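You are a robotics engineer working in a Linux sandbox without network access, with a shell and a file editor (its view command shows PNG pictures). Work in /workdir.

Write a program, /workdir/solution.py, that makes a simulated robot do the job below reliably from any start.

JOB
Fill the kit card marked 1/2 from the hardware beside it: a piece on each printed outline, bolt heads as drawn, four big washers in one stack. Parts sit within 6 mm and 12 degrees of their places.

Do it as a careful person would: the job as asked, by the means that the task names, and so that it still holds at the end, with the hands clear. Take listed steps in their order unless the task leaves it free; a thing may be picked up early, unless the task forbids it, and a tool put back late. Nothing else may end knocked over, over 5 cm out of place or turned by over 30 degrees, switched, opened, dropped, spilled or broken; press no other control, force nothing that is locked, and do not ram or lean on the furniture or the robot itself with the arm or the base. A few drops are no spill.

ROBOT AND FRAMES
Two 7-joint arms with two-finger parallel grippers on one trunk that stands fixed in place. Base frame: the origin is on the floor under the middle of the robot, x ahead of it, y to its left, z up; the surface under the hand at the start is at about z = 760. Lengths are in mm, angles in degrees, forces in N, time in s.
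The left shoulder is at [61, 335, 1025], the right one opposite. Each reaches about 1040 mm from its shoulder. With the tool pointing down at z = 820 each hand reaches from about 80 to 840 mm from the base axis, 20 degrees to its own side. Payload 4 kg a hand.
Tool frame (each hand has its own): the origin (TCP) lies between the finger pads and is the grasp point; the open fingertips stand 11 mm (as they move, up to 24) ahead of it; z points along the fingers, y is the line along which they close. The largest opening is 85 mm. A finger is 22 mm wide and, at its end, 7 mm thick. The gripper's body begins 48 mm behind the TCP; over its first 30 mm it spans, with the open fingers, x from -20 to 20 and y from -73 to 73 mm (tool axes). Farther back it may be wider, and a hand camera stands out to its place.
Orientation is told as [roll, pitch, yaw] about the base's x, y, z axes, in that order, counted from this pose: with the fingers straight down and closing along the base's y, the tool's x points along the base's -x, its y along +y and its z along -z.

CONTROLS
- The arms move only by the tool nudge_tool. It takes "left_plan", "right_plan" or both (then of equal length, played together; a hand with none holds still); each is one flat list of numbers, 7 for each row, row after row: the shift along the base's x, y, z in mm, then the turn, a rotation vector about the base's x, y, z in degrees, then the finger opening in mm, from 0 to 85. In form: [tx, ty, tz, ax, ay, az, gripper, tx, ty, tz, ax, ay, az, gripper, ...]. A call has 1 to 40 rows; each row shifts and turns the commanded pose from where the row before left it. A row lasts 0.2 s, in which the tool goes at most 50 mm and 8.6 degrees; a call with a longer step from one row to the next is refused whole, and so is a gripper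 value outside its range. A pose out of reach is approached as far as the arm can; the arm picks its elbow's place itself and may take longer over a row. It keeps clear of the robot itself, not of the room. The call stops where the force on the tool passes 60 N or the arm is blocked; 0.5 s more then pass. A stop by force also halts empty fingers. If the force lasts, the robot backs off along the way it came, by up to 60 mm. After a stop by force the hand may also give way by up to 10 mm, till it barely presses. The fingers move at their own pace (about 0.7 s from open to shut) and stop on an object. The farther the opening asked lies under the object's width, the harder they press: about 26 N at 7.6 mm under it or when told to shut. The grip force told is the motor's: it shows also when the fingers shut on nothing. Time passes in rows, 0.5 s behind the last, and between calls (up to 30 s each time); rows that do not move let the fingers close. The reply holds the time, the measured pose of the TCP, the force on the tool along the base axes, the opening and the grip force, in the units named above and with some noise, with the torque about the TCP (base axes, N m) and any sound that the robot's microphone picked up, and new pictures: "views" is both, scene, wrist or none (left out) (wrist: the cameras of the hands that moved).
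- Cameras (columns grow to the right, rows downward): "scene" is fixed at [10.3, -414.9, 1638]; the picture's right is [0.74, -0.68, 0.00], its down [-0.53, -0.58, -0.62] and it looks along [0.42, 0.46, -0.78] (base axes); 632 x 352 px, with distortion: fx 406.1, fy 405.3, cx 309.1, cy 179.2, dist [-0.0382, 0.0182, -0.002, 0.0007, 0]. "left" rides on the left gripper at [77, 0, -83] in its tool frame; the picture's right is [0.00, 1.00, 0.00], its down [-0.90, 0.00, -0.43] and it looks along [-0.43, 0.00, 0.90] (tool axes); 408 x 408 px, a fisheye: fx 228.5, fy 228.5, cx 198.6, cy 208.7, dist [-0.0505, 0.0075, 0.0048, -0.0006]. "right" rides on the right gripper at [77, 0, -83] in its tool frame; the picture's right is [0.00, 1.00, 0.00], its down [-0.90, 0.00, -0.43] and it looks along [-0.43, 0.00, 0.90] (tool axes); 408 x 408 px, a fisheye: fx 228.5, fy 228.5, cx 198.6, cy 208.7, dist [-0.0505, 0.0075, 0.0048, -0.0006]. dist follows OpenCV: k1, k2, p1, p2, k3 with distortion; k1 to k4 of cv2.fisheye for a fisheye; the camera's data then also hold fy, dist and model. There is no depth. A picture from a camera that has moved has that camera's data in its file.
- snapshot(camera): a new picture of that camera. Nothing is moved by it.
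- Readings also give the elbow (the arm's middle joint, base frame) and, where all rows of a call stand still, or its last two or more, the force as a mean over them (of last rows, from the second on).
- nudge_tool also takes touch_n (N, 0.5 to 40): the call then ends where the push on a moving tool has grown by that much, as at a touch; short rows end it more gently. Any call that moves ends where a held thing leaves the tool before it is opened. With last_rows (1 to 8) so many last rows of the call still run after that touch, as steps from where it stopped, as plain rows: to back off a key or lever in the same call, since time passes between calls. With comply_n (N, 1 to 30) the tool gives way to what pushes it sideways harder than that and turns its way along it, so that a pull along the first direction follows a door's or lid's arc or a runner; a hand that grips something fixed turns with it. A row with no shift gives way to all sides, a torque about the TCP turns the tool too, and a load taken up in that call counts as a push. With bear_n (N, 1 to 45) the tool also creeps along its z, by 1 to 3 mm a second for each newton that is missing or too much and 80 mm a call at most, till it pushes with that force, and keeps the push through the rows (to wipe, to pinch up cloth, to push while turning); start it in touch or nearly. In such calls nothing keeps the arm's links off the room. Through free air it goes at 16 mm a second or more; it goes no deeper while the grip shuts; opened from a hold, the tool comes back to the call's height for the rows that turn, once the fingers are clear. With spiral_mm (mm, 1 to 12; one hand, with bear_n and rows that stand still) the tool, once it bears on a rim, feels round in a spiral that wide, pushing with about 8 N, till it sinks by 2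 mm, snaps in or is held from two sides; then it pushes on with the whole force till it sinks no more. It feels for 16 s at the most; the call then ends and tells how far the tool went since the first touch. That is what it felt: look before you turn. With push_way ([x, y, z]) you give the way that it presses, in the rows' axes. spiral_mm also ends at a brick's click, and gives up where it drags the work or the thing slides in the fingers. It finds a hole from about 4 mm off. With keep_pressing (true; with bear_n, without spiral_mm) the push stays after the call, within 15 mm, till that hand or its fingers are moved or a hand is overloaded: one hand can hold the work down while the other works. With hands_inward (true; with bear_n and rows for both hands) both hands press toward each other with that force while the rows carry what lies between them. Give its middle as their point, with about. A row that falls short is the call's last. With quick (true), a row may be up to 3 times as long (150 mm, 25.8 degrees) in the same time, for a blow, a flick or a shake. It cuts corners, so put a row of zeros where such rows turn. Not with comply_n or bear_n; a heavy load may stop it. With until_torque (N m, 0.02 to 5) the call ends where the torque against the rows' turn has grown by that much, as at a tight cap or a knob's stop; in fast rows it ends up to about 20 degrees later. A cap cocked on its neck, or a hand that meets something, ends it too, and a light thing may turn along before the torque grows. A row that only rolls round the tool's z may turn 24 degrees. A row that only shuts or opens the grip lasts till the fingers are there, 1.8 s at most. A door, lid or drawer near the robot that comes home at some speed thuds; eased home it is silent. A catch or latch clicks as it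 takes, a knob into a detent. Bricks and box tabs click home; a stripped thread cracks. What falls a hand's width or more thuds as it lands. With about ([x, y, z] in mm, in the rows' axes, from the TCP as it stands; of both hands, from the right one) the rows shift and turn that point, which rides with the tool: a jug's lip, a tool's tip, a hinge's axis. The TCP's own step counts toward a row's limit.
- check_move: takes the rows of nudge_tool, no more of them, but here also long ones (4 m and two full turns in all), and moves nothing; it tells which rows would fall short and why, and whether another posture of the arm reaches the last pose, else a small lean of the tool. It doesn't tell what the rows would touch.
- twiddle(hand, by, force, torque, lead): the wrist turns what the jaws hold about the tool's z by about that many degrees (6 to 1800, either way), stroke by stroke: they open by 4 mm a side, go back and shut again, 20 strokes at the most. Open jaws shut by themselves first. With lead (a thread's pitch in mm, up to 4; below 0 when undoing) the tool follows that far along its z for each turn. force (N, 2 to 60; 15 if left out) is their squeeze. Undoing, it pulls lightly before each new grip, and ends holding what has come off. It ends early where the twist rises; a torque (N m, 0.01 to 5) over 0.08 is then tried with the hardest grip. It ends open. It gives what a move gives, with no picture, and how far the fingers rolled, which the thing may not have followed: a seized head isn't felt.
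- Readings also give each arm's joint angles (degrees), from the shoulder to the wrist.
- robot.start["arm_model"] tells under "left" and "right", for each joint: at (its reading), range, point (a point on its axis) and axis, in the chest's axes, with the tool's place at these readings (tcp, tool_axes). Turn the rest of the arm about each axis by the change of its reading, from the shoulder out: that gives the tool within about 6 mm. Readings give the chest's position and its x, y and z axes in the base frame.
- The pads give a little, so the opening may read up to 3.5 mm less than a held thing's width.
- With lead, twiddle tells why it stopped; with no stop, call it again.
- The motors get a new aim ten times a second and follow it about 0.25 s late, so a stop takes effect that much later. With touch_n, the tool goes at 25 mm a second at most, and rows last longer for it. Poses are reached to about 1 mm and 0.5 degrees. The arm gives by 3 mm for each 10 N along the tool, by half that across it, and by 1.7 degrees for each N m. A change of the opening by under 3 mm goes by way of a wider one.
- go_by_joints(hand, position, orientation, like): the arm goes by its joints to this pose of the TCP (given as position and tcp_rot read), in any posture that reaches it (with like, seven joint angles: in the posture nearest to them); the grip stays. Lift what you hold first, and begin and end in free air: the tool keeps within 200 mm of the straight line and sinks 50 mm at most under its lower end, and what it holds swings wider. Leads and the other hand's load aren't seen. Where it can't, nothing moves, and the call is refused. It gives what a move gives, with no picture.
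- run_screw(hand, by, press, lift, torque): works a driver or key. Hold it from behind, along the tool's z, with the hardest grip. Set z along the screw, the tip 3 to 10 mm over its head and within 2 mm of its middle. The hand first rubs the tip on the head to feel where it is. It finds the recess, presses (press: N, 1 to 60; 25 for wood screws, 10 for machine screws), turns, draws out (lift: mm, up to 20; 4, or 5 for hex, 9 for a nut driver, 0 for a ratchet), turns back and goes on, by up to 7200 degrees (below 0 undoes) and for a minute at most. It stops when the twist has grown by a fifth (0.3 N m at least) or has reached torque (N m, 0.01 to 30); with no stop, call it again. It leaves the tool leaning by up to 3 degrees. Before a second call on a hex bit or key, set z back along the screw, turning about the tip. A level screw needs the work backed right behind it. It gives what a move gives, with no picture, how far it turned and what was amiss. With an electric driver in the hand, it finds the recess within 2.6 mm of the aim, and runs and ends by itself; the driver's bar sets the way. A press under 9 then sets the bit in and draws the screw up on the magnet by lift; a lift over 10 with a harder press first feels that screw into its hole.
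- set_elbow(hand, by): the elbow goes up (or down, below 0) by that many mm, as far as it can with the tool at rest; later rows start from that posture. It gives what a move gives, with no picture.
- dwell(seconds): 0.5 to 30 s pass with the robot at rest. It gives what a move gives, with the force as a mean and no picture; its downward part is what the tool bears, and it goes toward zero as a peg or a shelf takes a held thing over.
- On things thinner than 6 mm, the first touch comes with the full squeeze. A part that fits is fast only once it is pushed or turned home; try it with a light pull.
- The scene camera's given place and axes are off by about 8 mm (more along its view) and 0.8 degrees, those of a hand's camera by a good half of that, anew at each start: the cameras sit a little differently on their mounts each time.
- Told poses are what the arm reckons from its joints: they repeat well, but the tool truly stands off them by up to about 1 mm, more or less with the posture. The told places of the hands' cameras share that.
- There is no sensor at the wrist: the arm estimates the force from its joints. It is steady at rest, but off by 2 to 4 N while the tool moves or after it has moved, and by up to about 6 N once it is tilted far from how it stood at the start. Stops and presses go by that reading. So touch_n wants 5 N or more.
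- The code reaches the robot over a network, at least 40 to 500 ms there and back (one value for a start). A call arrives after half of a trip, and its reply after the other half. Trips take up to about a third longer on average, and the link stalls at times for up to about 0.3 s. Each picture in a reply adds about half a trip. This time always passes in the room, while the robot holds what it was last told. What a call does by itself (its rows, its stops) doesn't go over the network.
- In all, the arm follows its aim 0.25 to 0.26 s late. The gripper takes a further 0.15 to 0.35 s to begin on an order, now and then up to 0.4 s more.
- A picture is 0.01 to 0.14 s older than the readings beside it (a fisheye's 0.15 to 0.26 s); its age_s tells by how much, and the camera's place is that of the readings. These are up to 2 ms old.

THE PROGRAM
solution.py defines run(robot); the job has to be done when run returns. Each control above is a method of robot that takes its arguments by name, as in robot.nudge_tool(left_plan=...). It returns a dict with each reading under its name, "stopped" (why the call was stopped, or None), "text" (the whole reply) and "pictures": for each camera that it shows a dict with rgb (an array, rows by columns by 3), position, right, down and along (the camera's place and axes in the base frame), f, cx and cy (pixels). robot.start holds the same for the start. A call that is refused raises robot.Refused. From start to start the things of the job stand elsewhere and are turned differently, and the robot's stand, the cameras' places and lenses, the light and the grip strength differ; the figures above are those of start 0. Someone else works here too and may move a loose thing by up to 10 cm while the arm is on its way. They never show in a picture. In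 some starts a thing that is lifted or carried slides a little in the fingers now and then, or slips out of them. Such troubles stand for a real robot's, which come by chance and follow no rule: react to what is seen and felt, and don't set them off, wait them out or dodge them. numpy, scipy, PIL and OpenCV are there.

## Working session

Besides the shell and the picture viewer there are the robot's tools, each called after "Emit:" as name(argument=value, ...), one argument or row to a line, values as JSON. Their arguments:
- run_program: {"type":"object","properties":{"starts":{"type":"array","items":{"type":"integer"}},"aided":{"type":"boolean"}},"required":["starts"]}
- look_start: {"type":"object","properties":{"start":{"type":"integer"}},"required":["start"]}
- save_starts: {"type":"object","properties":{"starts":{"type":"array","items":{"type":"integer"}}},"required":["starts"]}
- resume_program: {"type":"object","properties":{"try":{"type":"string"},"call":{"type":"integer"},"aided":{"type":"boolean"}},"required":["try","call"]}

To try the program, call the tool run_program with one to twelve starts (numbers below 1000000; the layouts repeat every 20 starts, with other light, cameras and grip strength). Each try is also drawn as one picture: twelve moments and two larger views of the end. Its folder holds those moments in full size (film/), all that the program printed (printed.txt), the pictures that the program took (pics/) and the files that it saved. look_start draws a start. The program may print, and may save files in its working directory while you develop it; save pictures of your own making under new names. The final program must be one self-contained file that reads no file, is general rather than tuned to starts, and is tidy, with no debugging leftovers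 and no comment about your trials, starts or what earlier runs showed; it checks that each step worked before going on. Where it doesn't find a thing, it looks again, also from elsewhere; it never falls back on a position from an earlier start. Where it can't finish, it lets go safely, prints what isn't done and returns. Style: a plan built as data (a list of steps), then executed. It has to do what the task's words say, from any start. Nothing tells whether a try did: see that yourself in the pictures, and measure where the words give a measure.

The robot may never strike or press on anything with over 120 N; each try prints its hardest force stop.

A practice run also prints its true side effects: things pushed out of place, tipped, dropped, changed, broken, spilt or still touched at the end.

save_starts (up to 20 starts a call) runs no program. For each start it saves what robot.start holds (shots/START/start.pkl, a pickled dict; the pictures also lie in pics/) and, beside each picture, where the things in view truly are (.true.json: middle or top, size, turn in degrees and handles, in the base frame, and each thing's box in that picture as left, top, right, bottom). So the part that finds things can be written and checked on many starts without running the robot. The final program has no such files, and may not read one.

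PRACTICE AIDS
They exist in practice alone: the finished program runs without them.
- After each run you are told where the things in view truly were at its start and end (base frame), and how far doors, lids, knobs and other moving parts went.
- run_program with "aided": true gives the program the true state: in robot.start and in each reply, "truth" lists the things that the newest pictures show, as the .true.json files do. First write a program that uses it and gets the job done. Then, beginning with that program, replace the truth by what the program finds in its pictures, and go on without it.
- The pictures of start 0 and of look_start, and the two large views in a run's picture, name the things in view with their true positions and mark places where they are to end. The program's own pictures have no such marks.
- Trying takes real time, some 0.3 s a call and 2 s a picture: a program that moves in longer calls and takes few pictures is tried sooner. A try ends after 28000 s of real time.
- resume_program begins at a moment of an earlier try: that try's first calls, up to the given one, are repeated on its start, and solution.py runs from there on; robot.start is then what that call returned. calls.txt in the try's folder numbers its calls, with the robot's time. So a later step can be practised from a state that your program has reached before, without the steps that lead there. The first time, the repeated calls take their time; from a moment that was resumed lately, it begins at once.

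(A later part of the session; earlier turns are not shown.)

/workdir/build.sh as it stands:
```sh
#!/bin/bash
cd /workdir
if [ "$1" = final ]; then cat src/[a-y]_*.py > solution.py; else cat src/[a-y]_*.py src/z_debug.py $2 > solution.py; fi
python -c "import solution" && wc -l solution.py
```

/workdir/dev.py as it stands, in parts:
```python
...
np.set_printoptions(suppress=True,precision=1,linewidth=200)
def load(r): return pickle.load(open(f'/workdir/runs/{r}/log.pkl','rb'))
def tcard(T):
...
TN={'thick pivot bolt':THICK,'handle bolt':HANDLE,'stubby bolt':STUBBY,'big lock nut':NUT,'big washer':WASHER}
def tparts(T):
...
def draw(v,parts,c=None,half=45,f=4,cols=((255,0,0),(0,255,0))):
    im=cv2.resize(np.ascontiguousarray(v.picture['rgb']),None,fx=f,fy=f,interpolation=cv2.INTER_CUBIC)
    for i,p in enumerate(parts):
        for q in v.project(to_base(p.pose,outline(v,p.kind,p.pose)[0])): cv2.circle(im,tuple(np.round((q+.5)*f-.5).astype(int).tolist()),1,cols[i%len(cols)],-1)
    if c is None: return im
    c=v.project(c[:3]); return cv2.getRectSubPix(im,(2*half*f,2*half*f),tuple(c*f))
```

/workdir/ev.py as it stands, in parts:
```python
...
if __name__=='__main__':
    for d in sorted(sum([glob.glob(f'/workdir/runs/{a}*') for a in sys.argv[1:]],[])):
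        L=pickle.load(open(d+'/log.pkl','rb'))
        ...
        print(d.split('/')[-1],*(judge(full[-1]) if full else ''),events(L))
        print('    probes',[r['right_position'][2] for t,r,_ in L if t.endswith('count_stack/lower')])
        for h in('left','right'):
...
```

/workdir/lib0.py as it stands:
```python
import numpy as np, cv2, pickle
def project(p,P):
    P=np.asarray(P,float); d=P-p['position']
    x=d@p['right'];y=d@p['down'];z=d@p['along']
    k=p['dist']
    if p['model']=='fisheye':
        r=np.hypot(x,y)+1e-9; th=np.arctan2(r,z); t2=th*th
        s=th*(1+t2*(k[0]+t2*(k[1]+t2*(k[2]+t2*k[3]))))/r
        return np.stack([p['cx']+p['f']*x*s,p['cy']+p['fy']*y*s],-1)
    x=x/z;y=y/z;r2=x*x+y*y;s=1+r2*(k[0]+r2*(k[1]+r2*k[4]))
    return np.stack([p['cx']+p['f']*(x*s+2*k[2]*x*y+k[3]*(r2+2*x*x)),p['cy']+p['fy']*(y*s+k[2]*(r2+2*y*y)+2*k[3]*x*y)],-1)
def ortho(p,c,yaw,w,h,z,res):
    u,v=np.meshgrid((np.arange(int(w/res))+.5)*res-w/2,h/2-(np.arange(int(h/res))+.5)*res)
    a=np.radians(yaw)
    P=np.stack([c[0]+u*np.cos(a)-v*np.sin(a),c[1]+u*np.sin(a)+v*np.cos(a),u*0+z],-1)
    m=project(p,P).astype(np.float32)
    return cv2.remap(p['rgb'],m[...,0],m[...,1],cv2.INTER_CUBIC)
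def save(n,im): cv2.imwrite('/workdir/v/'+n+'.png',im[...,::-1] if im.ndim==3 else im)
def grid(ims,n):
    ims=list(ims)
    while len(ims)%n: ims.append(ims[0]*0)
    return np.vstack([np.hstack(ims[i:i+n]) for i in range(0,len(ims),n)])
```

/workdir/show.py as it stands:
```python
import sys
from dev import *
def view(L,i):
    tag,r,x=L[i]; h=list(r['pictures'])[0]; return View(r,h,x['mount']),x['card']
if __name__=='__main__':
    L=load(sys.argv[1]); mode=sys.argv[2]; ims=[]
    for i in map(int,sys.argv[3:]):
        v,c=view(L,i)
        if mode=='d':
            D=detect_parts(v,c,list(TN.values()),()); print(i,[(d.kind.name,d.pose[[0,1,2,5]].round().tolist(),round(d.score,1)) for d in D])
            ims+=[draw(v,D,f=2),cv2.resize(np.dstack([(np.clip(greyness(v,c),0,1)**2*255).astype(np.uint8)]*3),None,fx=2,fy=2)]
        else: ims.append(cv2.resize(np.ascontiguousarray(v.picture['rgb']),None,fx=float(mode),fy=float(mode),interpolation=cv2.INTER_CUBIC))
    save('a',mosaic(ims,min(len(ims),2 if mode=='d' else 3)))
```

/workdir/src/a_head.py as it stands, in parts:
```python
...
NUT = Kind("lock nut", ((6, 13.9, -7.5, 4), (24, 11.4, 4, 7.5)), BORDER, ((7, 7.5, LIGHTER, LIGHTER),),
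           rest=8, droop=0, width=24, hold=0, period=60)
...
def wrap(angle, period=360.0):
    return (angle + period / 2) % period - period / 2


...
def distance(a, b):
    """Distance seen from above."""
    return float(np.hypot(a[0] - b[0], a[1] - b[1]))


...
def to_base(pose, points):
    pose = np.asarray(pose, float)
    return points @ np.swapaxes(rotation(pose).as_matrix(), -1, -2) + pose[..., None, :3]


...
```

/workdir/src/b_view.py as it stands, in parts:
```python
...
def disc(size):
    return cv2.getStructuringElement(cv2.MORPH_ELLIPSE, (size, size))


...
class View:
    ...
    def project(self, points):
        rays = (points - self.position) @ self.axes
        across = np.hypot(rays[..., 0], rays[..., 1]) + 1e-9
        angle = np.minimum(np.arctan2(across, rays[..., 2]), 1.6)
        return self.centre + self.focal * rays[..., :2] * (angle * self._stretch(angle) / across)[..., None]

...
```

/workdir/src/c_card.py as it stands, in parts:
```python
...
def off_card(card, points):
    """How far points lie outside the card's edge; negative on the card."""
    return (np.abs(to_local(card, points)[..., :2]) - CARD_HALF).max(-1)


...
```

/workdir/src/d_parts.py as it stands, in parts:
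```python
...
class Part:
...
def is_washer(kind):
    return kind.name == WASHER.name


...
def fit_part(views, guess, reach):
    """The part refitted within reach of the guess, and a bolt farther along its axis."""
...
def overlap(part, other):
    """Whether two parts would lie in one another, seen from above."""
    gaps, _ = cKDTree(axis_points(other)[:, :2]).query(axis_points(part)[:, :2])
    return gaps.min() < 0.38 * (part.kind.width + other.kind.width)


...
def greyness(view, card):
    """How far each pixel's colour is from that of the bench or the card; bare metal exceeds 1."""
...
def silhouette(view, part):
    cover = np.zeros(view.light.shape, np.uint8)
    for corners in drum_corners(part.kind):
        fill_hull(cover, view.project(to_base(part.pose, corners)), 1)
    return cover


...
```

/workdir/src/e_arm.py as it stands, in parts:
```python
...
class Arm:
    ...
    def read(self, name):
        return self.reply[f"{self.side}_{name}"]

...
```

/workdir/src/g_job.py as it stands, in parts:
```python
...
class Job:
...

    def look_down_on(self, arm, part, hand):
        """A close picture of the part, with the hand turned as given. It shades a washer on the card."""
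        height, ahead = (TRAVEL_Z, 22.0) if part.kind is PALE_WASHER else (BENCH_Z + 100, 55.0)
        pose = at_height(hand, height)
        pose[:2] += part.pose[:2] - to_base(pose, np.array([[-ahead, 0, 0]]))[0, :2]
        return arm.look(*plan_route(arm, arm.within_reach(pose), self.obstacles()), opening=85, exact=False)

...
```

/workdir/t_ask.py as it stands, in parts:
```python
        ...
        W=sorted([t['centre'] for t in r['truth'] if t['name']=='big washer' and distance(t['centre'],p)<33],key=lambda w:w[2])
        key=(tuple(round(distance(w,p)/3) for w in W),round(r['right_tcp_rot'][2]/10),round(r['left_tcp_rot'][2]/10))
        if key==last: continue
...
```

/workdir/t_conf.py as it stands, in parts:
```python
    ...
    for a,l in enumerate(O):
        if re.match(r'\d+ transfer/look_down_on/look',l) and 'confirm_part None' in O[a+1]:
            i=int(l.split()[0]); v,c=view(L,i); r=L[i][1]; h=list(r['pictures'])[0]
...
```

```bash
cd /workdir && cat > t_nut.py <<'E'
import sys,re
from dev import *
from show import view
ims=[]; E=[]
for d in sorted(sum([glob.glob(f'runs/{a}*') for a in sys.argv[1:]],[])):
    if not os.path.exists(d+'/log.pkl'): continue
    run=d[5:]; L=load(run)
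    for i,(tag,r,x) in enumerate(L):
        if 'look_down_on' not in tag or not r['pictures']: continue
        h=list(r['pictures'])[0]; hand=np.r_[r[h+'_position'],r[h+'_tcp_rot']]; p=to_base(hand,np.array([[-55.,0,0]]))[0]
        if hand[2]<840: continue
        N=[q for q in tparts(r['truth']) if q.kind is NUT]
        if not any(distance(q.pose,p)<12 for q in N): continue
        v,c=view(L,i)
        for q in N:
            if distance(q.pose,p)>55: continue
            f=fit_part([v],q,7); e=wrap(f.pose[5]-q.pose[5],60); on=off_card(c,q.pose[:3])<0
            E.append((on,abs(e),distance(f.pose,q.pose),f.score))
            if abs(e)>6 or f.score<1.7:
                im=draw(v,[f],q.pose,36,3); cv2.putText(im,f'{run[1:3]}/{run[-2:]} {i} {f.score:.2f} {e:.0f}',(4,14),0,0.5,(255,0,0),1); ims.append(im)
E=np.array(E)
for on in (0,1):
    Q=E[E[:,0]==on]; print(on,len(Q),'yaw',np.percentile(Q[:,1],[50,90,97,100]),'d',np.percentile(Q[:,2],[50,90,100]),'score',np.percentile(Q[:,3],[0,5,50]))
save('a',mosaic(ims[:24],6))
E
python t_nut.py 011 012 013 018 019 023 024 025; grep -nE "lock nut|^2[4-9][0-9] .*(look_down_on|take/set)" runs/025_start57/out.txt | tail -32 | cut -c1-130
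```

```text
0 80 yaw [ 2.  4.  4. 14.] d [0.8 1.4 1.8] score [2.4 2.5 2.6]
1 129 yaw [0. 2. 4. 8.] d [0.8 1.4 2.2] score [1.7 1.8 2. ]
565:     confirm_part lock nut[611.9, -540.6, 768.0, 8.0]:1.86 0.1s
566:     confirm_part lock nut[344.2, -462.3, 768.0, 2.0]:2.59 0.2s
567:     confirm_part lock nut[441.0, -339.4, 768.0, -12.0]:2.51 0.1s
569:     detect_parts (lock nut[344.2, -462.3, 768.0, -28.0]:2.66) 0.1s
570:     confirm_part lock nut[344.3, -462.2, 768.0, -58.0]:2.59 0.2s
571:     detect_parts (lock nut[343.8, -461.7, 768.0, 6.0]:2.73, lock nut[442.3, -339.1, 768.0, -22.0]:2.78) 0.3s
572:     confirm_part lock nut[344.2, -462.2, 768.0, 2.0]:2.59 0.3s
573:     confirm_part lock nut[440.9, -339.4, 768.0, -10.0]:2.51 0.1s
574:     detect_parts (lock nut[343.8, -461.9, 768.0, -4.0]:2.80, washer[422.0, -189.1, 764.5, 0.0]:1.61) 0.3s
575:     confirm_part lock nut[344.2, -462.3, 768.0, 2.0]:2.59 0.2s
595:     detect_parts (lock nut[441.6, -339.0, 768.0, -18.0]:2.78, washer[416.6, -192.5, 764.5, 0.0]:2.12) 0.2s
599:     detect_parts (lock nut[415.5, -189.6, 771.0, 0.0]:2.05) 0.2s
600:     confirm_part lock nut[415.6, -191.0, 771.0, 26.0]:1.57 0.4s
601:     detect_parts (lock nut[414.0, -188.7, 771.0, 18.0]:1.59) 0.2s
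602:     confirm_part lock nut[415.6, -191.0, 771.0, 26.0]:1.57 0.4s
605:     confirm_part lock nut[441.6, -339.5, 768.0, -10.0]:2.61 0.1s
616:241 improve/look_down_on/look r 694.2 [289.7, -158.8, 859.7] [0.1, 0.3, -153.2] J [19, 17, -21, 130, 11, 34, -22] F [1.7, 0.0,
618:     confirm_part lock nut[338.0, -134.3, 771.0, 266.9]:2.01 0.1s
621:242 transfer/look_down_on/look r 697.7 [318.4, -511.0, 859.8] [-0.2, -0.2, -117.9] J [-57, 21, -28, 125, 16, 38, 80] F [0.1, 0
622:     confirm_part lock nut[343.8, -462.0, 768.0, -50.0]:2.56 0.1s
626:245 transfer/take/set_fingers r 703.5 [344.4, -462.4, 785.4] [-0.3, -0.1, -109.7] J [-40, 32, -20, 130, 28, 23, 67] F [1.1, -0
633:251 improve/look_down_on/look r 715.9 [333.4, -230.9, 859.9] [0.4, -0.1, -93.3] J [-7, 19, -33, 130, 18, 35, 47] F [0.0, 0.1, 
635:     confirm_part lock nut[338.1, -134.7, 771.0, 268.8]:2.07 0.1s
636:     confirm_part lock nut[337.0, -175.4, 771.0, 266.8]:1.96 0.1s
652:     confirm_part lock nut[339.0, -134.0, 771.0, 268.9]:2.27 0.2s
653:     confirm_part lock nut[337.4, -175.2, 771.0, 266.9]:2.22 0.1s
663:256 transfer/look_down_on/look r 737.2 [400.2, -178.2, 825.3] [0.2, 0.1, 137.5] J [24, 28, 0, 118, 0, 34, -67] F [-0.1, 0.1, 0
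668:259 transfer/take/set_fingers r 744.2 [418.5, -192.1, 786.2] [-0.1, 0.2, 137.6] J [21, 34, 0, 118, 0, 28, -64] F [0.4, 0.3, 3.
675:265 count_stack/look_down_on/look r 754.9 [379.0, -169.3, 825.5] [-0.2, -0.2, 146.9] J [25, 27, -2, 121, 1, 32, -61] F [0.9, -
692:279 count_stack/look_down_on/look r 783.9 [395.3, -203.4, 824.7] [0.1, -0.1, -93.2] J [-5, 32, -36, 120, 31, 37, 35] F [1.1, -
709:BELIEF lock nut 1 [0.5, -0.2] 2.00
710:BELIEF lock nut 2 [-0.3, 0.5] 0.00
```

View /workdir/v/a.png

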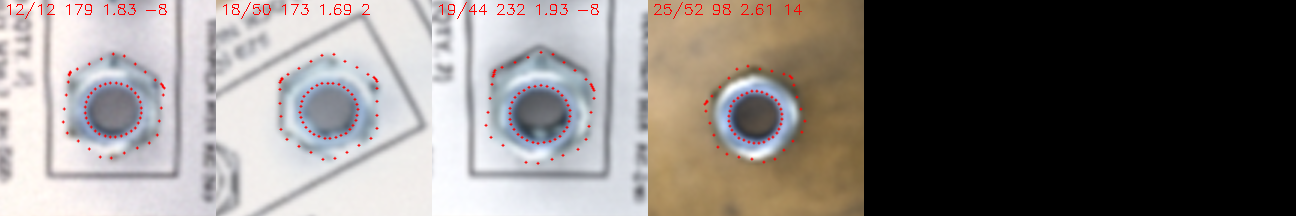

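```bash
cd /workdir && grep -E "^15[0-6] " runs/025_start57/out.txt | sed -E 's/ J \[[^]]*\]//' | cut -c1-140; echo "_P.update(drop=0.2, most=2, card=0.06, part=0.1)" > sab_m.py && ./build.sh dev "sabotage.py sab_m.py"
```

```text
150 improve/count_stack/rise r 423.4 [396.5, -180.4, 826.2] [-0.1, 0.0, 116.6] F [0.2, 0.5, 0.4] w 0.0  
151 transfer/look_down_on/look r 426.2 [471.1, -329.0, 859.6] [-0.1, 0.1, 118.6] F [1.5, 0.0, 0.2] w 85.1  PIC
152 fill/improve/transfer r 428.5 [495.9, -373.6, 825.7] [-0.1, 0.1, 118.6] F [0.0, 0.2, 0.0] w 46.0  
153 transfer/take/lower r 430.6 [495.5, -373.5, 801.5] [-0.1, 0.1, 118.6] F [-0.1, 0.2, 1.1] w 46.0  
154 transfer/take/set_fingers r 432.0 [496.2, -373.5, 802.9] [-0.1, 0.2, 118.6] F [0.6, 0.1, 3.7] w 28.3  
155 improve/transfer/rise r 433.3 [495.5, -373.4, 826.3] [-0.1, 0.1, 118.6] F [0.7, -0.6, -0.3] w 28.3  
156 improve/transfer/look r 436.4 [395.0, -178.2, 825.5] [0.0, -0.3, 116.7] F [0.9, 1.1, 0.0] w 28.3  PIC
1443 solution.py
```

Emit:
run_program(
  starts=[58,59,60,62,63],
  aided=true,
)

```text
start 58: the program ran to its end; ended at 725 s after 243 calls; force stops 0; side effects: none; picture: runs/026_start58/film.png
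truly, at the start (base frame, mm): pivot hardware card middle [398.0, -50.0, 761.0], turned -82.0 degrees; thick pivot bolt middle [366.0, 107.0, 770.0], turned 15.0 degrees; thick pivot bolt middle [380.0, 185.0, 770.0], turned -2.0 degrees; handle bolt middle [435.0, 291.0, 768.0], turned 97.0 degrees; stubby bolt middle [309.0, -232.0, 768.0], turned -22.0 degrees; stubby bolt middle [359.0, -281.0, 768.0], turned -6.0 degrees; stubby bolt middle [325.0, -365.0, 768.0], turned 19.0 degrees; stubby bolt middle [388.0, -222.0, 768.0], turned -4.0 degrees; big lock nut middle [362.0, -468.0, 768.0], turned -12.0 degrees; big lock nut middle [303.0, -306.0, 768.0], turned -15.0 degrees; big washer middle [495.0, -225.0, 781.0], turned -90.0 degrees; big washer middle [495.0, -275.0, 781.0], turned -90.0 degrees; big washer middle [495.0, -325.0, 781.0], turned -90.0 degrees; big washer middle [495.0, -375.0, 781.0], turned -90.0 degrees; battery fan vanes middle [689.0, 242.0, 1025.0], turned to 0.0 degrees (shut 0.0, open 180.0); thin long bolt middle [693.0, -521.0, 815.0], turned 109.0 degrees
truly, at the end (base frame, mm): pivot hardware card middle [398.0, -50.0, 761.0], turned -82.0 degrees; thick pivot bolt middle [458.0, -18.0, 773.0], turned -82.0 degrees; thick pivot bolt middle [423.0, -22.0, 773.0], turned -82.0 degrees; handle bolt middle [383.0, -2.0, 770.0], turned -82.0 degrees; stubby bolt middle [336.0, 6.0, 770.0], turned 8.0 degrees; stubby bolt middle [340.0, -23.0, 770.0], turned 8.0 degrees; stubby bolt middle [345.0, -52.0, 770.0], turned 8.0 degrees; stubby bolt middle [333.0, 35.0, 770.0], turned 8.0 degrees; big lock nut middle [349.0, -142.0, 771.0], turned -22.0 degrees; big lock nut middle [344.0, -102.0, 771.0], turned -22.0 degrees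; big washer middle [409.0, -135.0, 764.0], turned -62.0 degrees; big washer middle [410.0, -136.0, 767.0], turned -84.0 degrees; big washer middle [410.0, -136.0, 770.0], turned -83.0 degrees; big washer middle [410.0, -135.0, 773.0], turned -99.0 degrees; washer strip middle [495.0, -300.0, 770.0], turned -90.0 degrees; battery fan vanes middle [689.0, 242.0, 1025.0], turned to 0.0 degrees (shut 0.0, open 180.0)
truly, parts that move: battery fan vanes turns from 0 (shut) to 180 (open) degrees: 0 at the start, 0 to 0 on the way, 0 at the end
INJECT drop 18 rise 1 w 15.6
thick bolt 1: the left hand stopped short (injected: the held thing left); looking again
INJECT card belief 140 [-27.  23.]
washer stack: the part is not on its outline; looking again
INJECT drop 159 look 0 w 30.4
washer stack: the right hand stopped short (injected: the held thing left); looking again
INJECT part belief 219 lock nut [-39. -62.]
lock nut 2: the lock nut is no longer where it was seen; looking again
The card is filled.
calls 244 pics 102

start 59: the program ran to its end; ended at 631 s after 218 calls; force stops 0; side effects: none; picture: runs/026_start59/film.png
truly, at the start (base frame, mm): pivot hardware card middle [473.0, -13.0, 761.0], turned -90.0 degrees; thick pivot bolt middle [430.0, 162.0, 770.0], turned -166.0 degrees; thick pivot bolt middle [480.0, 235.0, 770.0], turned -2.0 degrees; handle bolt middle [421.0, 360.0, 768.0], turned -119.0 degrees; stubby bolt middle [407.0, -170.0, 768.0], turned 0.0 degrees; stubby bolt middle [498.0, -278.0, 768.0], turned 35.0 degrees; stubby bolt middle [427.0, -249.0, 768.0], turned 5.0 degrees; stubby bolt middle [496.0, -204.0, 768.0], turned 6.0 degrees; big lock nut middle [434.0, -372.0, 768.0], turned -160.0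 degrees; big lock nut middle [420.0, -323.0, 768.0], turned -32.0 degrees; big washer middle [580.0, -211.0, 781.0], turned -92.0 degrees; big washer middle [578.0, -261.0, 781.0], turned -92.0 degrees; big washer middle [575.0, -311.0, 781.0], turned -92.0 degrees; big washer middle [573.0, -361.0, 781.0], turned -92.0 degrees; washer strip middle [577.0, -286.0, 770.0], turned -92.0 degrees; small washer middle [670.0, -35.0, 766.0], turned 129.0 degrees
truly, at the end (base frame, mm): pivot hardware card middle [473.0, -12.0, 761.0], turned -90.0 degrees; thick pivot bolt middle [537.0, 11.0, 773.0], turned -90.0 degrees; thick pivot bolt middle [500.0, 11.0, 773.0], turned -89.0 degrees; handle bolt middle [464.0, 38.0, 770.0], turned -89.0 degrees; stubby bolt middle [420.0, -8.0, 770.0], turned 0.0 degrees; stubby bolt middle [419.0, 21.0, 770.0], turned 0.0 degrees; stubby bolt middle [421.0, 48.0, 770.0], turned 0.0 degrees; stubby bolt middle [419.0, 79.0, 770.0], turned 0.0 degrees; big lock nut middle [413.0, -99.0, 771.0], turned -149.0 degrees; big lock nut middle [413.0, -57.0, 771.0], turned -30.0 degrees; big washer middle [473.0, -101.0, 764.0], turned -90.0 degrees; big washer middle [473.0, -101.0, 770.0], turned -90.0 degrees; big washer middle [473.0, -100.0, 773.0], turned -90.0 degrees; washer strip middle [577.0, -286.0, 770.0], turned -92.0 degrees; battery fan vanes middle [789.0, 292.0, 1025.0], turned to 0.0 degrees (shut 0.0, open 180.0); battery fan middle [762.0, 324.0, 959.0], turned 40.0 degrees
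truly, parts that move: battery fan vanes turns from 0 (shut) to 180 (open) degrees: 0 at the start, 0 to 0 on the way, 0 at the end
INJECT part belief 68 stubby bolt [60. 36.]
stubby bolt 1: the stubby bolt is no longer where it was seen; looking again
INJECT drop 93 lower 1 w 12.0
stubby bolt 2: the fingers are 0 mm apart where 12 mm were due; looking again
INJECT drop 107 look 4 w 42.9
stubby bolt 3: the right hand stopped short (injected: the held thing left); looking again
INJECT card belief 170 [-31. -62.]
INJECT card belief 211 [-26. -31.]
The card is filled.
calls 219 pics 90

start 60: the program ran to its end; ended at 667 s after 226 calls; force stops 0; side effects: none; picture: runs/026_start60/film.png
truly, at the start (base frame, mm): pivot hardware card middle [514.0, -2.0, 761.0], turned -86.0 degrees; thick pivot bolt middle [485.0, 175.0, 770.0], turned 3.0 degrees; thick pivot bolt middle [480.0, 235.0, 770.0], turned -2.0 degrees; handle bolt middle [477.0, 371.0, 768.0], turned -24.0 degrees; stubby bolt middle [403.0, -187.0, 768.0], turned -11.0 degrees; stubby bolt middle [451.0, -230.0, 768.0], turned 8.0 degrees; stubby bolt middle [408.0, -305.0, 768.0], turned 4.0 degrees; stubby bolt middle [470.0, -171.0, 768.0], turned 28.0 degrees; big lock nut middle [532.0, -242.0, 768.0], turned 164.0 degrees; big lock nut middle [495.0, -390.0, 768.0], turned 37.0 degrees; big washer middle [603.0, -187.0, 781.0], turned -91.0 degrees; big washer middle [603.0, -237.0, 781.0], turned -91.0 degrees; big washer middle [602.0, -287.0, 781.0], turned -91.0 degrees; big washer middle [602.0, -337.0, 781.0], turned -91.0 degrees; washer strip middle [602.0, -262.0, 770.0], turned -91.0 degrees; battery fan vanes middle [789.0, 292.0, 1025.0], turned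 to 0.0 degrees (shut 0.0, open 180.0)
truly, at the end (base frame, mm): pivot hardware card middle [514.0, -2.0, 761.0], turned -86.0 degrees; thick pivot bolt middle [576.0, 27.0, 773.0], turned -85.0 degrees; thick pivot bolt middle [540.0, 24.0, 773.0], turned -86.0 degrees; handle bolt middle [501.0, 48.0, 770.0], turned -86.0 degrees; stubby bolt middle [455.0, 58.0, 770.0], turned 4.0 degrees; stubby bolt middle [457.0, 29.0, 770.0], turned 4.0 degrees; stubby bolt middle [459.0, 0.0, 770.0], turned 4.0 degrees; stubby bolt middle [454.0, 87.0, 770.0], turned 4.0 degrees; big lock nut middle [456.0, -49.0, 771.0], turned 154.0 degrees; big lock nut middle [458.0, -91.0, 771.0], turned 34.0 degrees; big washer middle [519.0, -90.0, 764.0], turned -86.0 degrees; big washer middle [519.0, -90.0, 767.0], turned -86.0 degrees; big washer middle [519.0, -90.0, 770.0], turned -86.0 degrees; big washer middle [519.0, -90.0, 773.0], turned -86.0 degrees; washer strip middle [602.0, -262.0, 770.0], turned -91.0 degrees; battery fan vanes middle [789.0, 292.0, 1025.0], turned to 0.0 degrees (shut 0.0, open 180.0)
truly, parts that move: battery fan vanes turns from 0 (shut) to 180 (open) degrees: 0 at the start, 0 to 0 on the way, 0 at the end; battery fan speed dial turns from 0 (shut) to 120 (open) degrees: 0 at the start, 0 to 0 on the way, 0 at the end
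INJECT part belief 24 thick bolt [ 14. -17.]
thick bolt 2: the thick bolt is no longer where it was seen; looking again
INJECT drop 37 rise 1 w 16.0
thick bolt 2: the left hand stopped short (injected: the held thing left); looking again
INJECT drop 51 look 7 w 15.6
thick bolt 2: the left hand stopped short (injected: the held thing left); looking again
INJECT card belief 113 [-48.  60.]
The card is filled.
calls 227 pics 92

start 62: the program ran to its end; ended at 1665 s after 474 calls; force stops 0; side effects: thin bolt was pushed out of place; picture: runs/026_start62/film.png
truly, at the start (base frame, mm): pivot hardware card middle [387.0, -52.0, 761.0], turned -94.0 degrees; thick pivot bolt middle [385.0, 125.0, 770.0], turned 3.0 degrees; thick pivot bolt middle [380.0, 185.0, 770.0], turned -2.0 degrees; handle bolt middle [386.0, 326.0, 768.0], turned 170.0 degrees; stubby bolt middle [300.0, -235.0, 768.0], turned -14.0 degrees; stubby bolt middle [298.0, -289.0, 768.0], turned 28.0 degrees; stubby bolt middle [307.0, -369.0, 768.0], turned -13.0 degrees; stubby bolt middle [402.0, -271.0, 768.0], turned 44.0 degrees; big lock nut middle [403.0, -339.0, 768.0], turned 73.0 degrees; big lock nut middle [322.0, -415.0, 768.0], turned -160.0 degrees; big washer middle [471.0, -234.0, 781.0], turned -89.0 degrees; big washer middle [472.0, -284.0, 781.0], turned -89.0 degrees; big washer middle [473.0, -334.0, 781.0], turned -89.0 degrees; big washer middle [474.0, -384.0, 781.0], turned -89.0 degrees; thin long bolt middle [693.0, -521.0, 815.0], turned 109.0 degrees; thin long bolt middle [651.0, -540.0, 780.0], turned -42.0 degrees
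truly, at the end (base frame, mm): pivot hardware card middle [387.0, -52.0, 761.0], turned -94.0 degrees; thick pivot bolt middle [451.0, -34.0, 773.0], turned -93.0 degrees; thick pivot bolt middle [416.0, -31.0, 773.0], turned -94.0 degrees; handle bolt middle [383.0, -2.0, 770.0], turned -93.0 degrees; stubby bolt middle [339.0, 14.0, 770.0], turned -2.0 degrees; stubby bolt middle [335.0, -43.0, 770.0], turned -3.0 degrees; stubby bolt middle [307.0, -369.0, 768.0], turned -13.0 degrees; stubby bolt middle [337.0, -15.0, 770.0], turned -3.0 degrees; big lock nut middle [323.0, -93.0, 771.0], turned 87.0 degrees; big lock nut middle [320.0, -133.0, 771.0], turned -153.0 degrees; big washer middle [380.0, -140.0, 764.0], turned -94.0 degrees; big washer middle [380.0, -140.0, 767.0], turned -89.0 degrees; big washer middle [380.0, -140.0, 770.0], turned -94.0 degrees; big washer middle [380.0, -140.0, 773.0], turned -94.0 degrees; washer strip middle [472.0, -309.0, 770.0], turned -89.0 degrees; battery fan vanes middle [689.0, 242.0, 1025.0], turned to 0.0 degrees (shut 0.0, open 180.0)
truly, parts that move: battery fan vanes turns from 0 (shut) to 180 (open) degrees: 0 at the start, 0 to 0 on the way, 0 at the end
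INJECT part belief 24 thick bolt [ 17. -24.]
thick bolt 2: the thick bolt is no longer where it was seen; looking again
INJECT drop 48 look 5 w 12.0
handle bolt: the left hand stopped short (injected: the held thing left); looking again
INJECT card belief 61 [-58. -27.]
INJECT drop 62 look 5 w 12.0
handle bolt: the left hand stopped short (injected: the held thing left); looking again
handle bolt: the fingers met something above the handle bolt; looking again
handle bolt: the fingers met something above the handle bolt; looking again
handle bolt: the fingers met something above the handle bolt; looking again
stubby bolt 4: the stubby bolt is no longer where it was seen; looking again
stubby bolt 4: the fingers met something above the stubby bolt; looking again
handle bolt: the fingers met something above the handle bolt; looking again
handle bolt: the fingers met something above the handle bolt; looking again
INJECT part belief 153 handle bolt [ 65. -53.]
handle bolt: the handle bolt is no longer where it was seen; looking again
INJECT part belief 162 handle bolt [ 26. -41.]
handle bolt: the handle bolt is no longer where it was seen; looking again
handle bolt: the fingers met something above the handle bolt; looking again
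INJECT part belief 192 handle bolt [-24. -60.]
handle bolt: the handle bolt is no longer where it was seen; looking again
handle bolt: the fingers met something above the handle bolt; looking again
handle bolt: the fingers met something above the handle bolt; looking again
stubby bolt 2: the fingers met something above the stubby bolt; looking again
stubby bolt 2: the fingers met something above the stubby bolt; looking again
stubby bolt 2: the fingers met something above the stubby bolt; looking again
INJECT part belief 258 stubby bolt [80. 47.]
stubby bolt 2: the stubby bolt is no longer where it was seen; looking again
INJECT part belief 363 lock nut [-28.  42.]
lock nut 1: the lock nut is no longer where it was seen; looking again
INJECT card belief 379 [-84. -36.]
handle bolt: the fingers met something above the handle bolt; looking again
handle bolt: the fingers met something above the handle bolt; looking again
handle bolt: the fingers met something above the handle bolt; looking again
The card is filled.
calls 475 pics 285

start 63: the program ran to its end; ended at 737 s after 226 calls; force stops 0; side effects: none; picture: runs/026_start63/film.png
truly, at the start (base frame, mm): pivot hardware card middle [508.0, -18.0, 761.0], turned -92.0 degrees; thick pivot bolt middle [481.0, 176.0, 770.0], turned -19.0 degrees; thick pivot bolt middle [497.0, 252.0, 770.0], turned -179.0 degrees; handle bolt middle [523.0, 306.0, 768.0], turned 6.0 degrees; stubby bolt middle [412.0, -185.0, 768.0], turned -6.0 degrees; stubby bolt middle [428.0, -235.0, 768.0], turned 6.0 degrees; stubby bolt middle [502.0, -332.0, 768.0], turned -17.0 degrees; stubby bolt middle [493.0, -185.0, 768.0], turned 51.0 degrees; big lock nut middle [528.0, -245.0, 768.0], turned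 -50.0 degrees; big lock nut middle [380.0, -339.0, 768.0], turned -87.0 degrees; big washer middle [585.0, -222.0, 781.0], turned -87.0 degrees; big washer middle [588.0, -272.0, 781.0], turned -87.0 degrees; big washer middle [590.0, -322.0, 781.0], turned -87.0 degrees; big washer middle [592.0, -371.0, 781.0], turned -87.0 degrees; washer strip middle [589.0, -297.0, 770.0], turned -87.0 degrees; thin long bolt middle [751.0, -490.0, 780.0], turned -42.0 degrees
truly, at the end (base frame, mm): pivot hardware card middle [508.0, -17.0, 761.0], turned -92.0 degrees; thick pivot bolt middle [569.0, 3.0, 773.0], turned -92.0 degrees; thick pivot bolt middle [537.0, 5.0, 773.0], turned -92.0 degrees; handle bolt middle [500.0, 34.0, 770.0], turned -92.0 degrees; stubby bolt middle [456.0, 46.0, 770.0], turned -2.0 degrees; stubby bolt middle [455.0, 20.0, 770.0], turned -2.0 degrees; stubby bolt middle [454.0, -11.0, 770.0], turned -3.0 degrees; stubby bolt middle [458.0, 77.0, 770.0], turned -3.0 degrees; big lock nut middle [445.0, -59.0, 771.0], turned -32.0 degrees; big lock nut middle [442.0, -101.0, 771.0], turned -92.0 degrees; big washer middle [502.0, -105.0, 764.0], turned -92.0 degrees; big washer middle [502.0, -105.0, 767.0], turned -92.0 degrees; big washer middle [502.0, -105.0, 770.0], turned -78.0 degrees; big washer middle [503.0, -105.0, 773.0], turned -91.0 degrees; washer strip middle [589.0, -297.0, 770.0], turned -87.0 degrees; battery fan vanes middle [789.0, 292.0, 1025.0], turned to 0.0 degrees (shut 0.0, open 180.0)
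truly, parts that move: battery fan vanes turns from 0 (shut) to 180 (open) degrees: 0 at the start, 0 to 0 on the way, 0 at the end
INJECT drop 30 lower 6 w 15.6
thick bolt 2: the fingers are 0 mm apart where 16 mm were due; looking again
INJECT part belief 41 handle bolt [ 35. -46.]
handle bolt: the handle bolt is no longer where it was seen; looking again
INJECT card belief 89 [-80.  45.]
INJECT card belief 136 [-77. -38.]
INJECT drop 147 lower 1 w 30.4
washer stack: the fingers are 0 mm apart where 30 mm were due; looking again
The card is filled.
calls 227 pics 94
```

```bash
cd /workdir && python ev.py 026 | grep -v "untwists\|probes" | cut -c1-400
```

```text
026_start58 True th 1.1/0 th 0.4/0 ha 1.4/0 st 1.5/0 st 0.4/0 st 0.4/0 st 1.4/0 lo 1.6/0 lo 1.0/0 wa 1.7 wa 1.9 wa 1.9 wa 2.4 [(18, 'improve/transfer/rise', 'injected: the held thing left'), (159, 'improve/transfer/look', 'injected: the held thing left'), (234, 'improve/transfer/lower', 'stopped in row 12 (right hand): the force on the tool change')]
026_start59 True th 1.4/0 th 2.2/1 ha 1.4/1 st 2.0/0 st 4.5/0 st 2.0/0 st 2.2/0 lo 2.8/0 lo 2.8/1 wa 2.8 wa 2.8 wa 2.8 wa 2.2 [(93, 'improve/transfer/lower', 'injected: the held thing left'), (107, 'improve/transfer/look', 'injected: the held thing left')]
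026_start60 True th 1.1/1 th 1.3/0 ha 1.5/0 st 0.4/0 st 0.7/0 st 0.7/0 st 0.7/0 lo 0.9/0 lo 0.1/0 wa 1.4 wa 1.4 wa 1.4 wa 1.4 [(37, 'improve/transfer/rise', 'injected: the held thing left'), (51, 'improve/transfer/look', 'injected: the held thing left')]
026_start62 False th 1.6/1 th 1.8/0 ha 1.5/1 st 30.5/2 BAD(z-1,t6) st 2.1/2 st 2.2/1 st 1.6/1 lo 2.6/1 lo 0.9/1 wa 1.7 wa 1.7 wa 1.7 wa 1.7 [(48, 'improve/transfer/look', 'injected: the held thing left'), (62, 'improve/transfer/look', 'injected: the held thing left'), (74, 'transfer/take/lower', 'stopped in row 6 (left hand): the force on the tool changed '), (85, 'transfer/take/lower', 'stopped i
026_start63 True th 3.3/0 th 1.3/0 ha 1.8/0 st 1.1/-1 st 2.9/0 st 0.3/0 st 1.9/-1 lo 1.3/0 lo 1.6/0 wa 1.5 wa 1.5 wa 1.5 wa 1.1 [(30, 'improve/transfer/lower', 'injected: the held thing left'), (147, 'improve/transfer/lower', 'injected: the held thing left')]
```

```bash
cd /workdir && cat t_fail.py | head -30; python - <<'E'
from dev import *
L=load('026_start62')
names={}
for _,r,_ in L:
    for t in r.get('truth',[]): names.setdefault(t['name'],set()).add((tuple(np.round(np.array(t['centre'])/10).astype(int).tolist())))
for n,s in names.items():
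    if n not in TN: print(n,sorted(s)[:9])
for i,(tag,r,x) in enumerate(L):
    if tag.endswith('take/lower'):
        h='left' if r['left_position'][2]<900 else 'right'; p=r[h+'_position']
        T=[t for j in (i-2,i) for t in L[j][1].get('truth',[]) if 'bolt' in t['name'] or t['name'] in TN]
        t=min(T,key=lambda t:distance(t['centre'],p))
        if i<270 or i>375: print(i,h[0],np.round(p).tolist(),round(r[h+'_tcp_rot'][2]),'STOP' if r['stopped'] else '',t['name'],t['centre'],t['yaw'],t['tilt'],t.get('size'))
E
python t_fail.py 026_start62 > /dev/null
```

```text
import sys
from dev import *
from show import view
# show the close look before each transfer that failed or took a stray
ims=[]
for run in sys.argv[1:]:
    L=load(run); T=open(f'/workdir/runs/{run}/out.txt').read().split('\n')
    for i,(tag,r,x) in enumerate(L):
        if tag!='transfer/look_down_on/look': continue
        n=next(k for k,l in enumerate(T) if l.startswith(f'{i} '))
        ok=any('transfer/let_go' in t for t,_,_ in L[i:i+9])
        seen=T[n+1].strip()
        if ok and not ('washer' in seen and '781.5' not in seen): continue
        h=list(r['pictures'])[0]; v,c=view(L,i); p=to_base(np.r_[r[h+'_position'],r[h+'_tcp_rot']],np.array([[-55.,0,-95]]))[0]
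        near=[(t['name'],t['centre'],t['tilt']) for t in r['truth'] if t['name'] in TN and distance(t['centre'],p)<25]
        print(run,i,'ok' if ok else 'FAIL',seen[13:],near,[(L[i+k][1][h+'_position'],L[i+k][1][h+'_tcp_rot'][2],L[i+k][1][h+'_gripper_width']) for k in (2,3)])
        ims.append(draw(v,[],p,half=60,f=3))
save('a',mosaic(ims[:15],5))
pivot hardware card [(39, -5, 76)]
thin long bolt [(65, -54, 78), (66, -54, 77), (67, -59, 78), (69, -52, 82)]
washer strip [(47, -31, 77)]
small washer [(56, -5, 76), (57, -11, 77), (57, -8, 77), (58, -6, 76)]
battery fan vanes [(69, 24, 102)]
rusty small nut [(62, 10, 77)]
battery fan [(66, 27, 96)]
reject bin [(64, 8, 80)]
16 l [378.0, 125.0, 785.0] -177  thick pivot bolt [385.0, 125.0, 770.0] 3.0 2 [150.0, 28.0, 24.0]
35 l [374.0, 185.0, 786.0] 178  thick pivot bolt [380.0, 185.0, 770.0] -2.0 2 [150.0, 28.0, 24.0]
45 l [390.0, 325.0, 785.0] 170  handle bolt [386.0, 326.0, 768.0] 170.0 2 [98.0, 21.0, 18.0]
59 l [389.0, 178.0, 786.0] -148  handle bolt [386.0, 175.0, 768.0] -148.0 60 [98.0, 21.0, 18.0]
74 l [403.0, 52.0, 810.0] -171 STOP handle bolt [399.0, 51.0, 770.0] -172.0 120 [98.0, 21.0, 18.0]
85 l [402.0, 52.0, 810.0] -171 STOP handle bolt [399.0, 51.0, 770.0] -172.0 120 [98.0, 21.0, 18.0]
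97 l [402.0, 51.0, 810.0] -171 STOP handle bolt [399.0, 51.0, 770.0] -172.0 120 [98.0, 21.0, 18.0]
121 l [426.0, 55.0, 795.0] 101 STOP handle bolt [399.0, 51.0, 770.0] -172.0 120 [98.0, 21.0, 18.0]
132 l [403.0, 51.0, 810.0] -171 STOP handle bolt [399.0, 51.0, 770.0] -172.0 120 [98.0, 21.0, 18.0]
144 l [402.0, 52.0, 810.0] -171 STOP handle bolt [399.0, 51.0, 770.0] -172.0 120 [98.0, 21.0, 18.0]
172 l [403.0, 51.0, 810.0] -171 STOP handle bolt [399.0, 51.0, 770.0] -172.0 120 [98.0, 21.0, 18.0]
203 r [404.0, 51.0, 811.0] -172 STOP handle bolt [399.0, 51.0, 770.0] -172.0 120 [98.0, 21.0, 18.0]
214 r [403.0, 52.0, 811.0] -172 STOP handle bolt [399.0, 51.0, 770.0] -172.0 120 [98.0, 21.0, 18.0]
226 r [428.0, 55.0, 795.0] 99 STOP handle bolt [399.0, 51.0, 770.0] -172.0 120 [98.0, 21.0, 18.0]
237 r [427.0, 55.0, 811.0] -169 STOP handle bolt [399.0, 51.0, 770.0] -172.0 120 [98.0, 21.0, 18.0]
249 r [428.0, 56.0, 796.0] 98 STOP handle bolt [399.0, 51.0, 770.0] -172.0 120 [98.0, 21.0, 18.0]
269 r [301.0, -235.0, 783.0] -105  stubby bolt [300.0, -235.0, 768.0] -14.0 6 [43.0, 21.0, 18.0]
383 r [324.0, -92.0, 788.0] -154  big lock nut [324.0, -92.0, 771.0] 86.0 0 [28.0, 24.0, 16.0]
393 r [322.0, -416.0, 785.0] -96  big lock nut [322.0, -415.0, 768.0] -160.0 0 [28.0, 24.0, 16.0]
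407 r [404.0, 52.0, 811.0] -172 STOP handle bolt [399.0, 51.0, 770.0] -172.0 120 [98.0, 21.0, 18.0]
419 r [616.0, -517.0, 804.0] -97 STOP thin long bolt [651.0, -540.0, 780.0] -42.0 45 [166.0, 18.0, 16.0]
439 l [402.0, 51.0, 810.0] 8 STOP handle bolt [399.0, 51.0, 770.0] -172.0 120 [98.0, 21.0, 18.0]
451 l [369.0, 47.0, 789.0] 10  handle bolt [399.0, 51.0, 770.0] -172.0 120 [98.0, 21.0, 18.0]
465 l [304.0, 47.0, 786.0] 177 STOP handle bolt [311.0, 46.0, 769.0] -3.0 120 [98.0, 21.0, 18.0]
```

View /workdir/v/a.png

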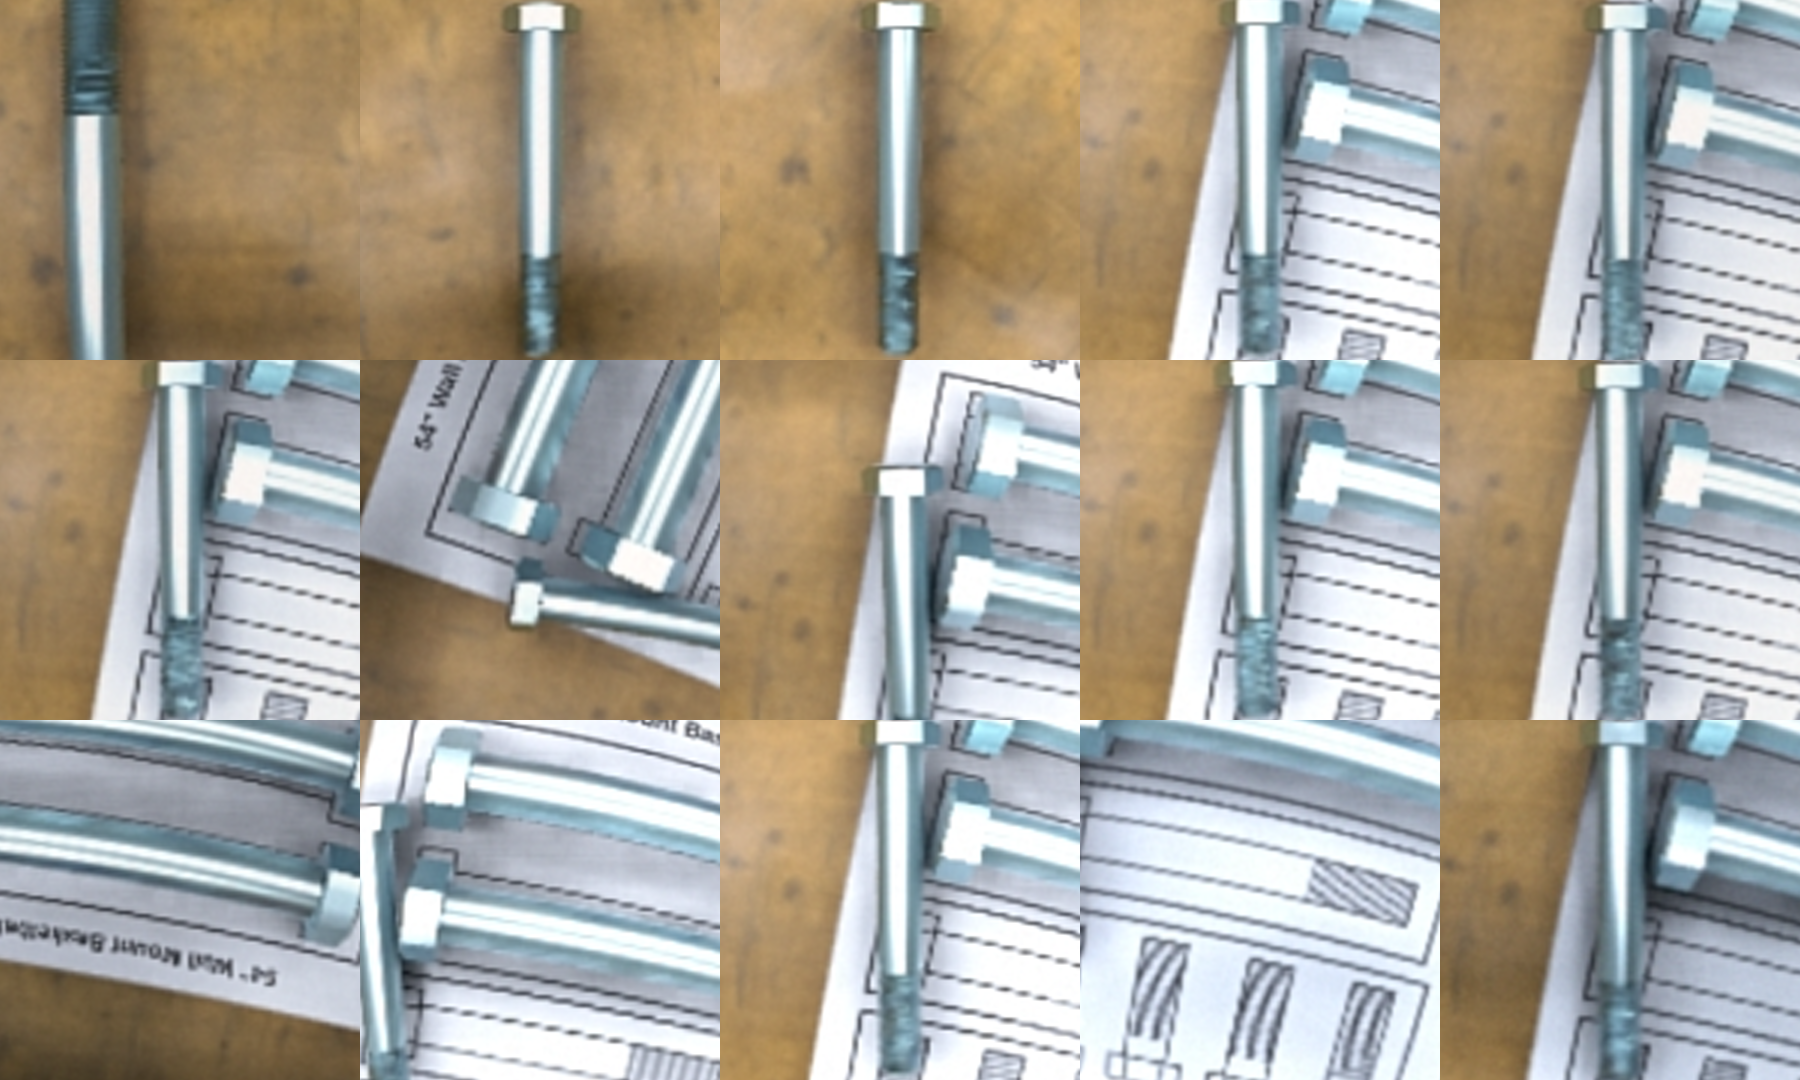

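```bash
cd /workdir && cat > t_free.py <<'E'
import sys,re
from dev import *
from show import view
K={k.name:k for k in TN.values()}
def loose_metal(view,card,part,others,size=51):
    own=silhouette(view,part)
    known=cv2.dilate(np.max([own]+[silhouette(view,o) for o in others],0),disc(11))
    metal=cv2.morphologyEx((greyness(view,card)>1).astype(np.uint8),cv2.MORPH_OPEN,disc(3))
    m=metal*(cv2.dilate(own,disc(size))>known)
    return m.sum()/own.sum(),m
R=[];ims=[]
for d in sorted(sum([glob.glob(f'runs/{a}*') for a in sys.argv[1:]],[])):
    if not os.path.exists(d+'/log.pkl'): continue
    run=d[5:]; L=load(run); O=open(d+'/out.txt').read().split('\n')
    for a,l in enumerate(O):
        if not re.match(r'\d+ transfer/look_down_on/look',l): continue
        m=re.match(r'\s+confirm_part ([a-z ]+)(\[.*\])',O[a+1])
        if not m: continue
        i=int(l.split()[0]); k=K[m[1]]; x,y,z,yaw=eval(m[2]); part=Part(k,np.array([x,y,z,0,k.droop,yaw])); v,c=view(L,i)
        T=[Part(TN[t['name']],np.array([*t['centre'],0,TN[t['name']].droop,t['yaw']],float)) for t in L[i][1]['truth'] if t['name'] in TN]
        real=any(t.kind is k and distance(t.pose,part.pose)<8 for t in T)
        f,mask=loose_metal(v,c,part,[t for t in T if not overlap(t,part) or is_washer(t.kind)])
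        R.append((k.name,real,off_card(c,part.pose[:3])<0,f,mask.sum()))
        if (f>0.12)==real:
            im=v.picture['rgb'].copy(); im[mask>0]=im[mask>0]//2+[127,0,0]; im=cv2.resize(cv2.getRectSubPix(im,(200,200),tuple(map(float,v.project(part.pose[None,:3])[0]))),None,fx=1.3,fy=1.3)
            cv2.putText(im,f'{run[1:3]}/{run[-2:]} {i} {k.name[:4]} {real} {f:.2f}',(4,14),0,0.5,(255,255,0),1); ims.append(im)
for key in sorted({r[:3] for r in R}):
    Q=np.array([r[3:] for r in R if r[:3]==key]); print(key,len(Q),np.round(np.percentile(Q[:,0],[0,50,95,100]),2).tolist(),np.percentile(Q[:,1],[0,50,95,100]))
save('a',mosaic(ims[::max(1,len(ims)//18)][:18],6))
E
python t_free.py 011 012 013 014 018 019 023 024 025 026
```

```text
('handle bolt', False, np.False_) 1 [1.43, 1.43, 1.43, 1.43] [2978. 2978. 2978. 2978.]
('handle bolt', True, np.False_) 53 [0.0, 0.0, 0.0, 0.0] [0. 0. 0. 0.]
('handle bolt', True, np.True_) 11 [0.0, 0.0, 0.21, 0.41] [  0.    0.  422.5 845. ]
('lock nut', True, np.False_) 102 [0.0, 0.0, 0.0, 0.65] [  0.   0.   0. 737.]
('lock nut', True, np.True_) 7 [0.0, 0.0, 0.0, 0.0] [0. 0. 0. 0.]
('stubby bolt', False, np.True_) 5 [0.23, 0.28, 0.33, 0.33] [236.  276.  338.2 340. ]
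('stubby bolt', True, np.False_) 201 [0.0, 0.0, 0.01, 0.25] [  0.   0.  10. 233.]
('stubby bolt', True, np.True_) 3 [0.0, 0.0, 0.0, 0.0] [0. 0. 0. 0.]
('thick bolt', True, np.False_) 104 [0.0, 0.0, 0.04, 0.19] [  0.    0.  147.6 818. ]
('thick bolt', True, np.True_) 6 [0.0, 0.0, 0.0, 0.0] [0. 0. 0. 0.]
('washer', False, np.False_) 13 [0.0, 0.0, 0.0, 0.0] [0. 0. 0. 0.]
('washer', True, np.False_) 215 [0.0, 0.0, 0.0, 0.0] [0. 0. 0. 0.]
('washer', True, np.True_) 43 [0.0, 0.0, 0.0, 0.01] [0. 0. 0. 8.]
```

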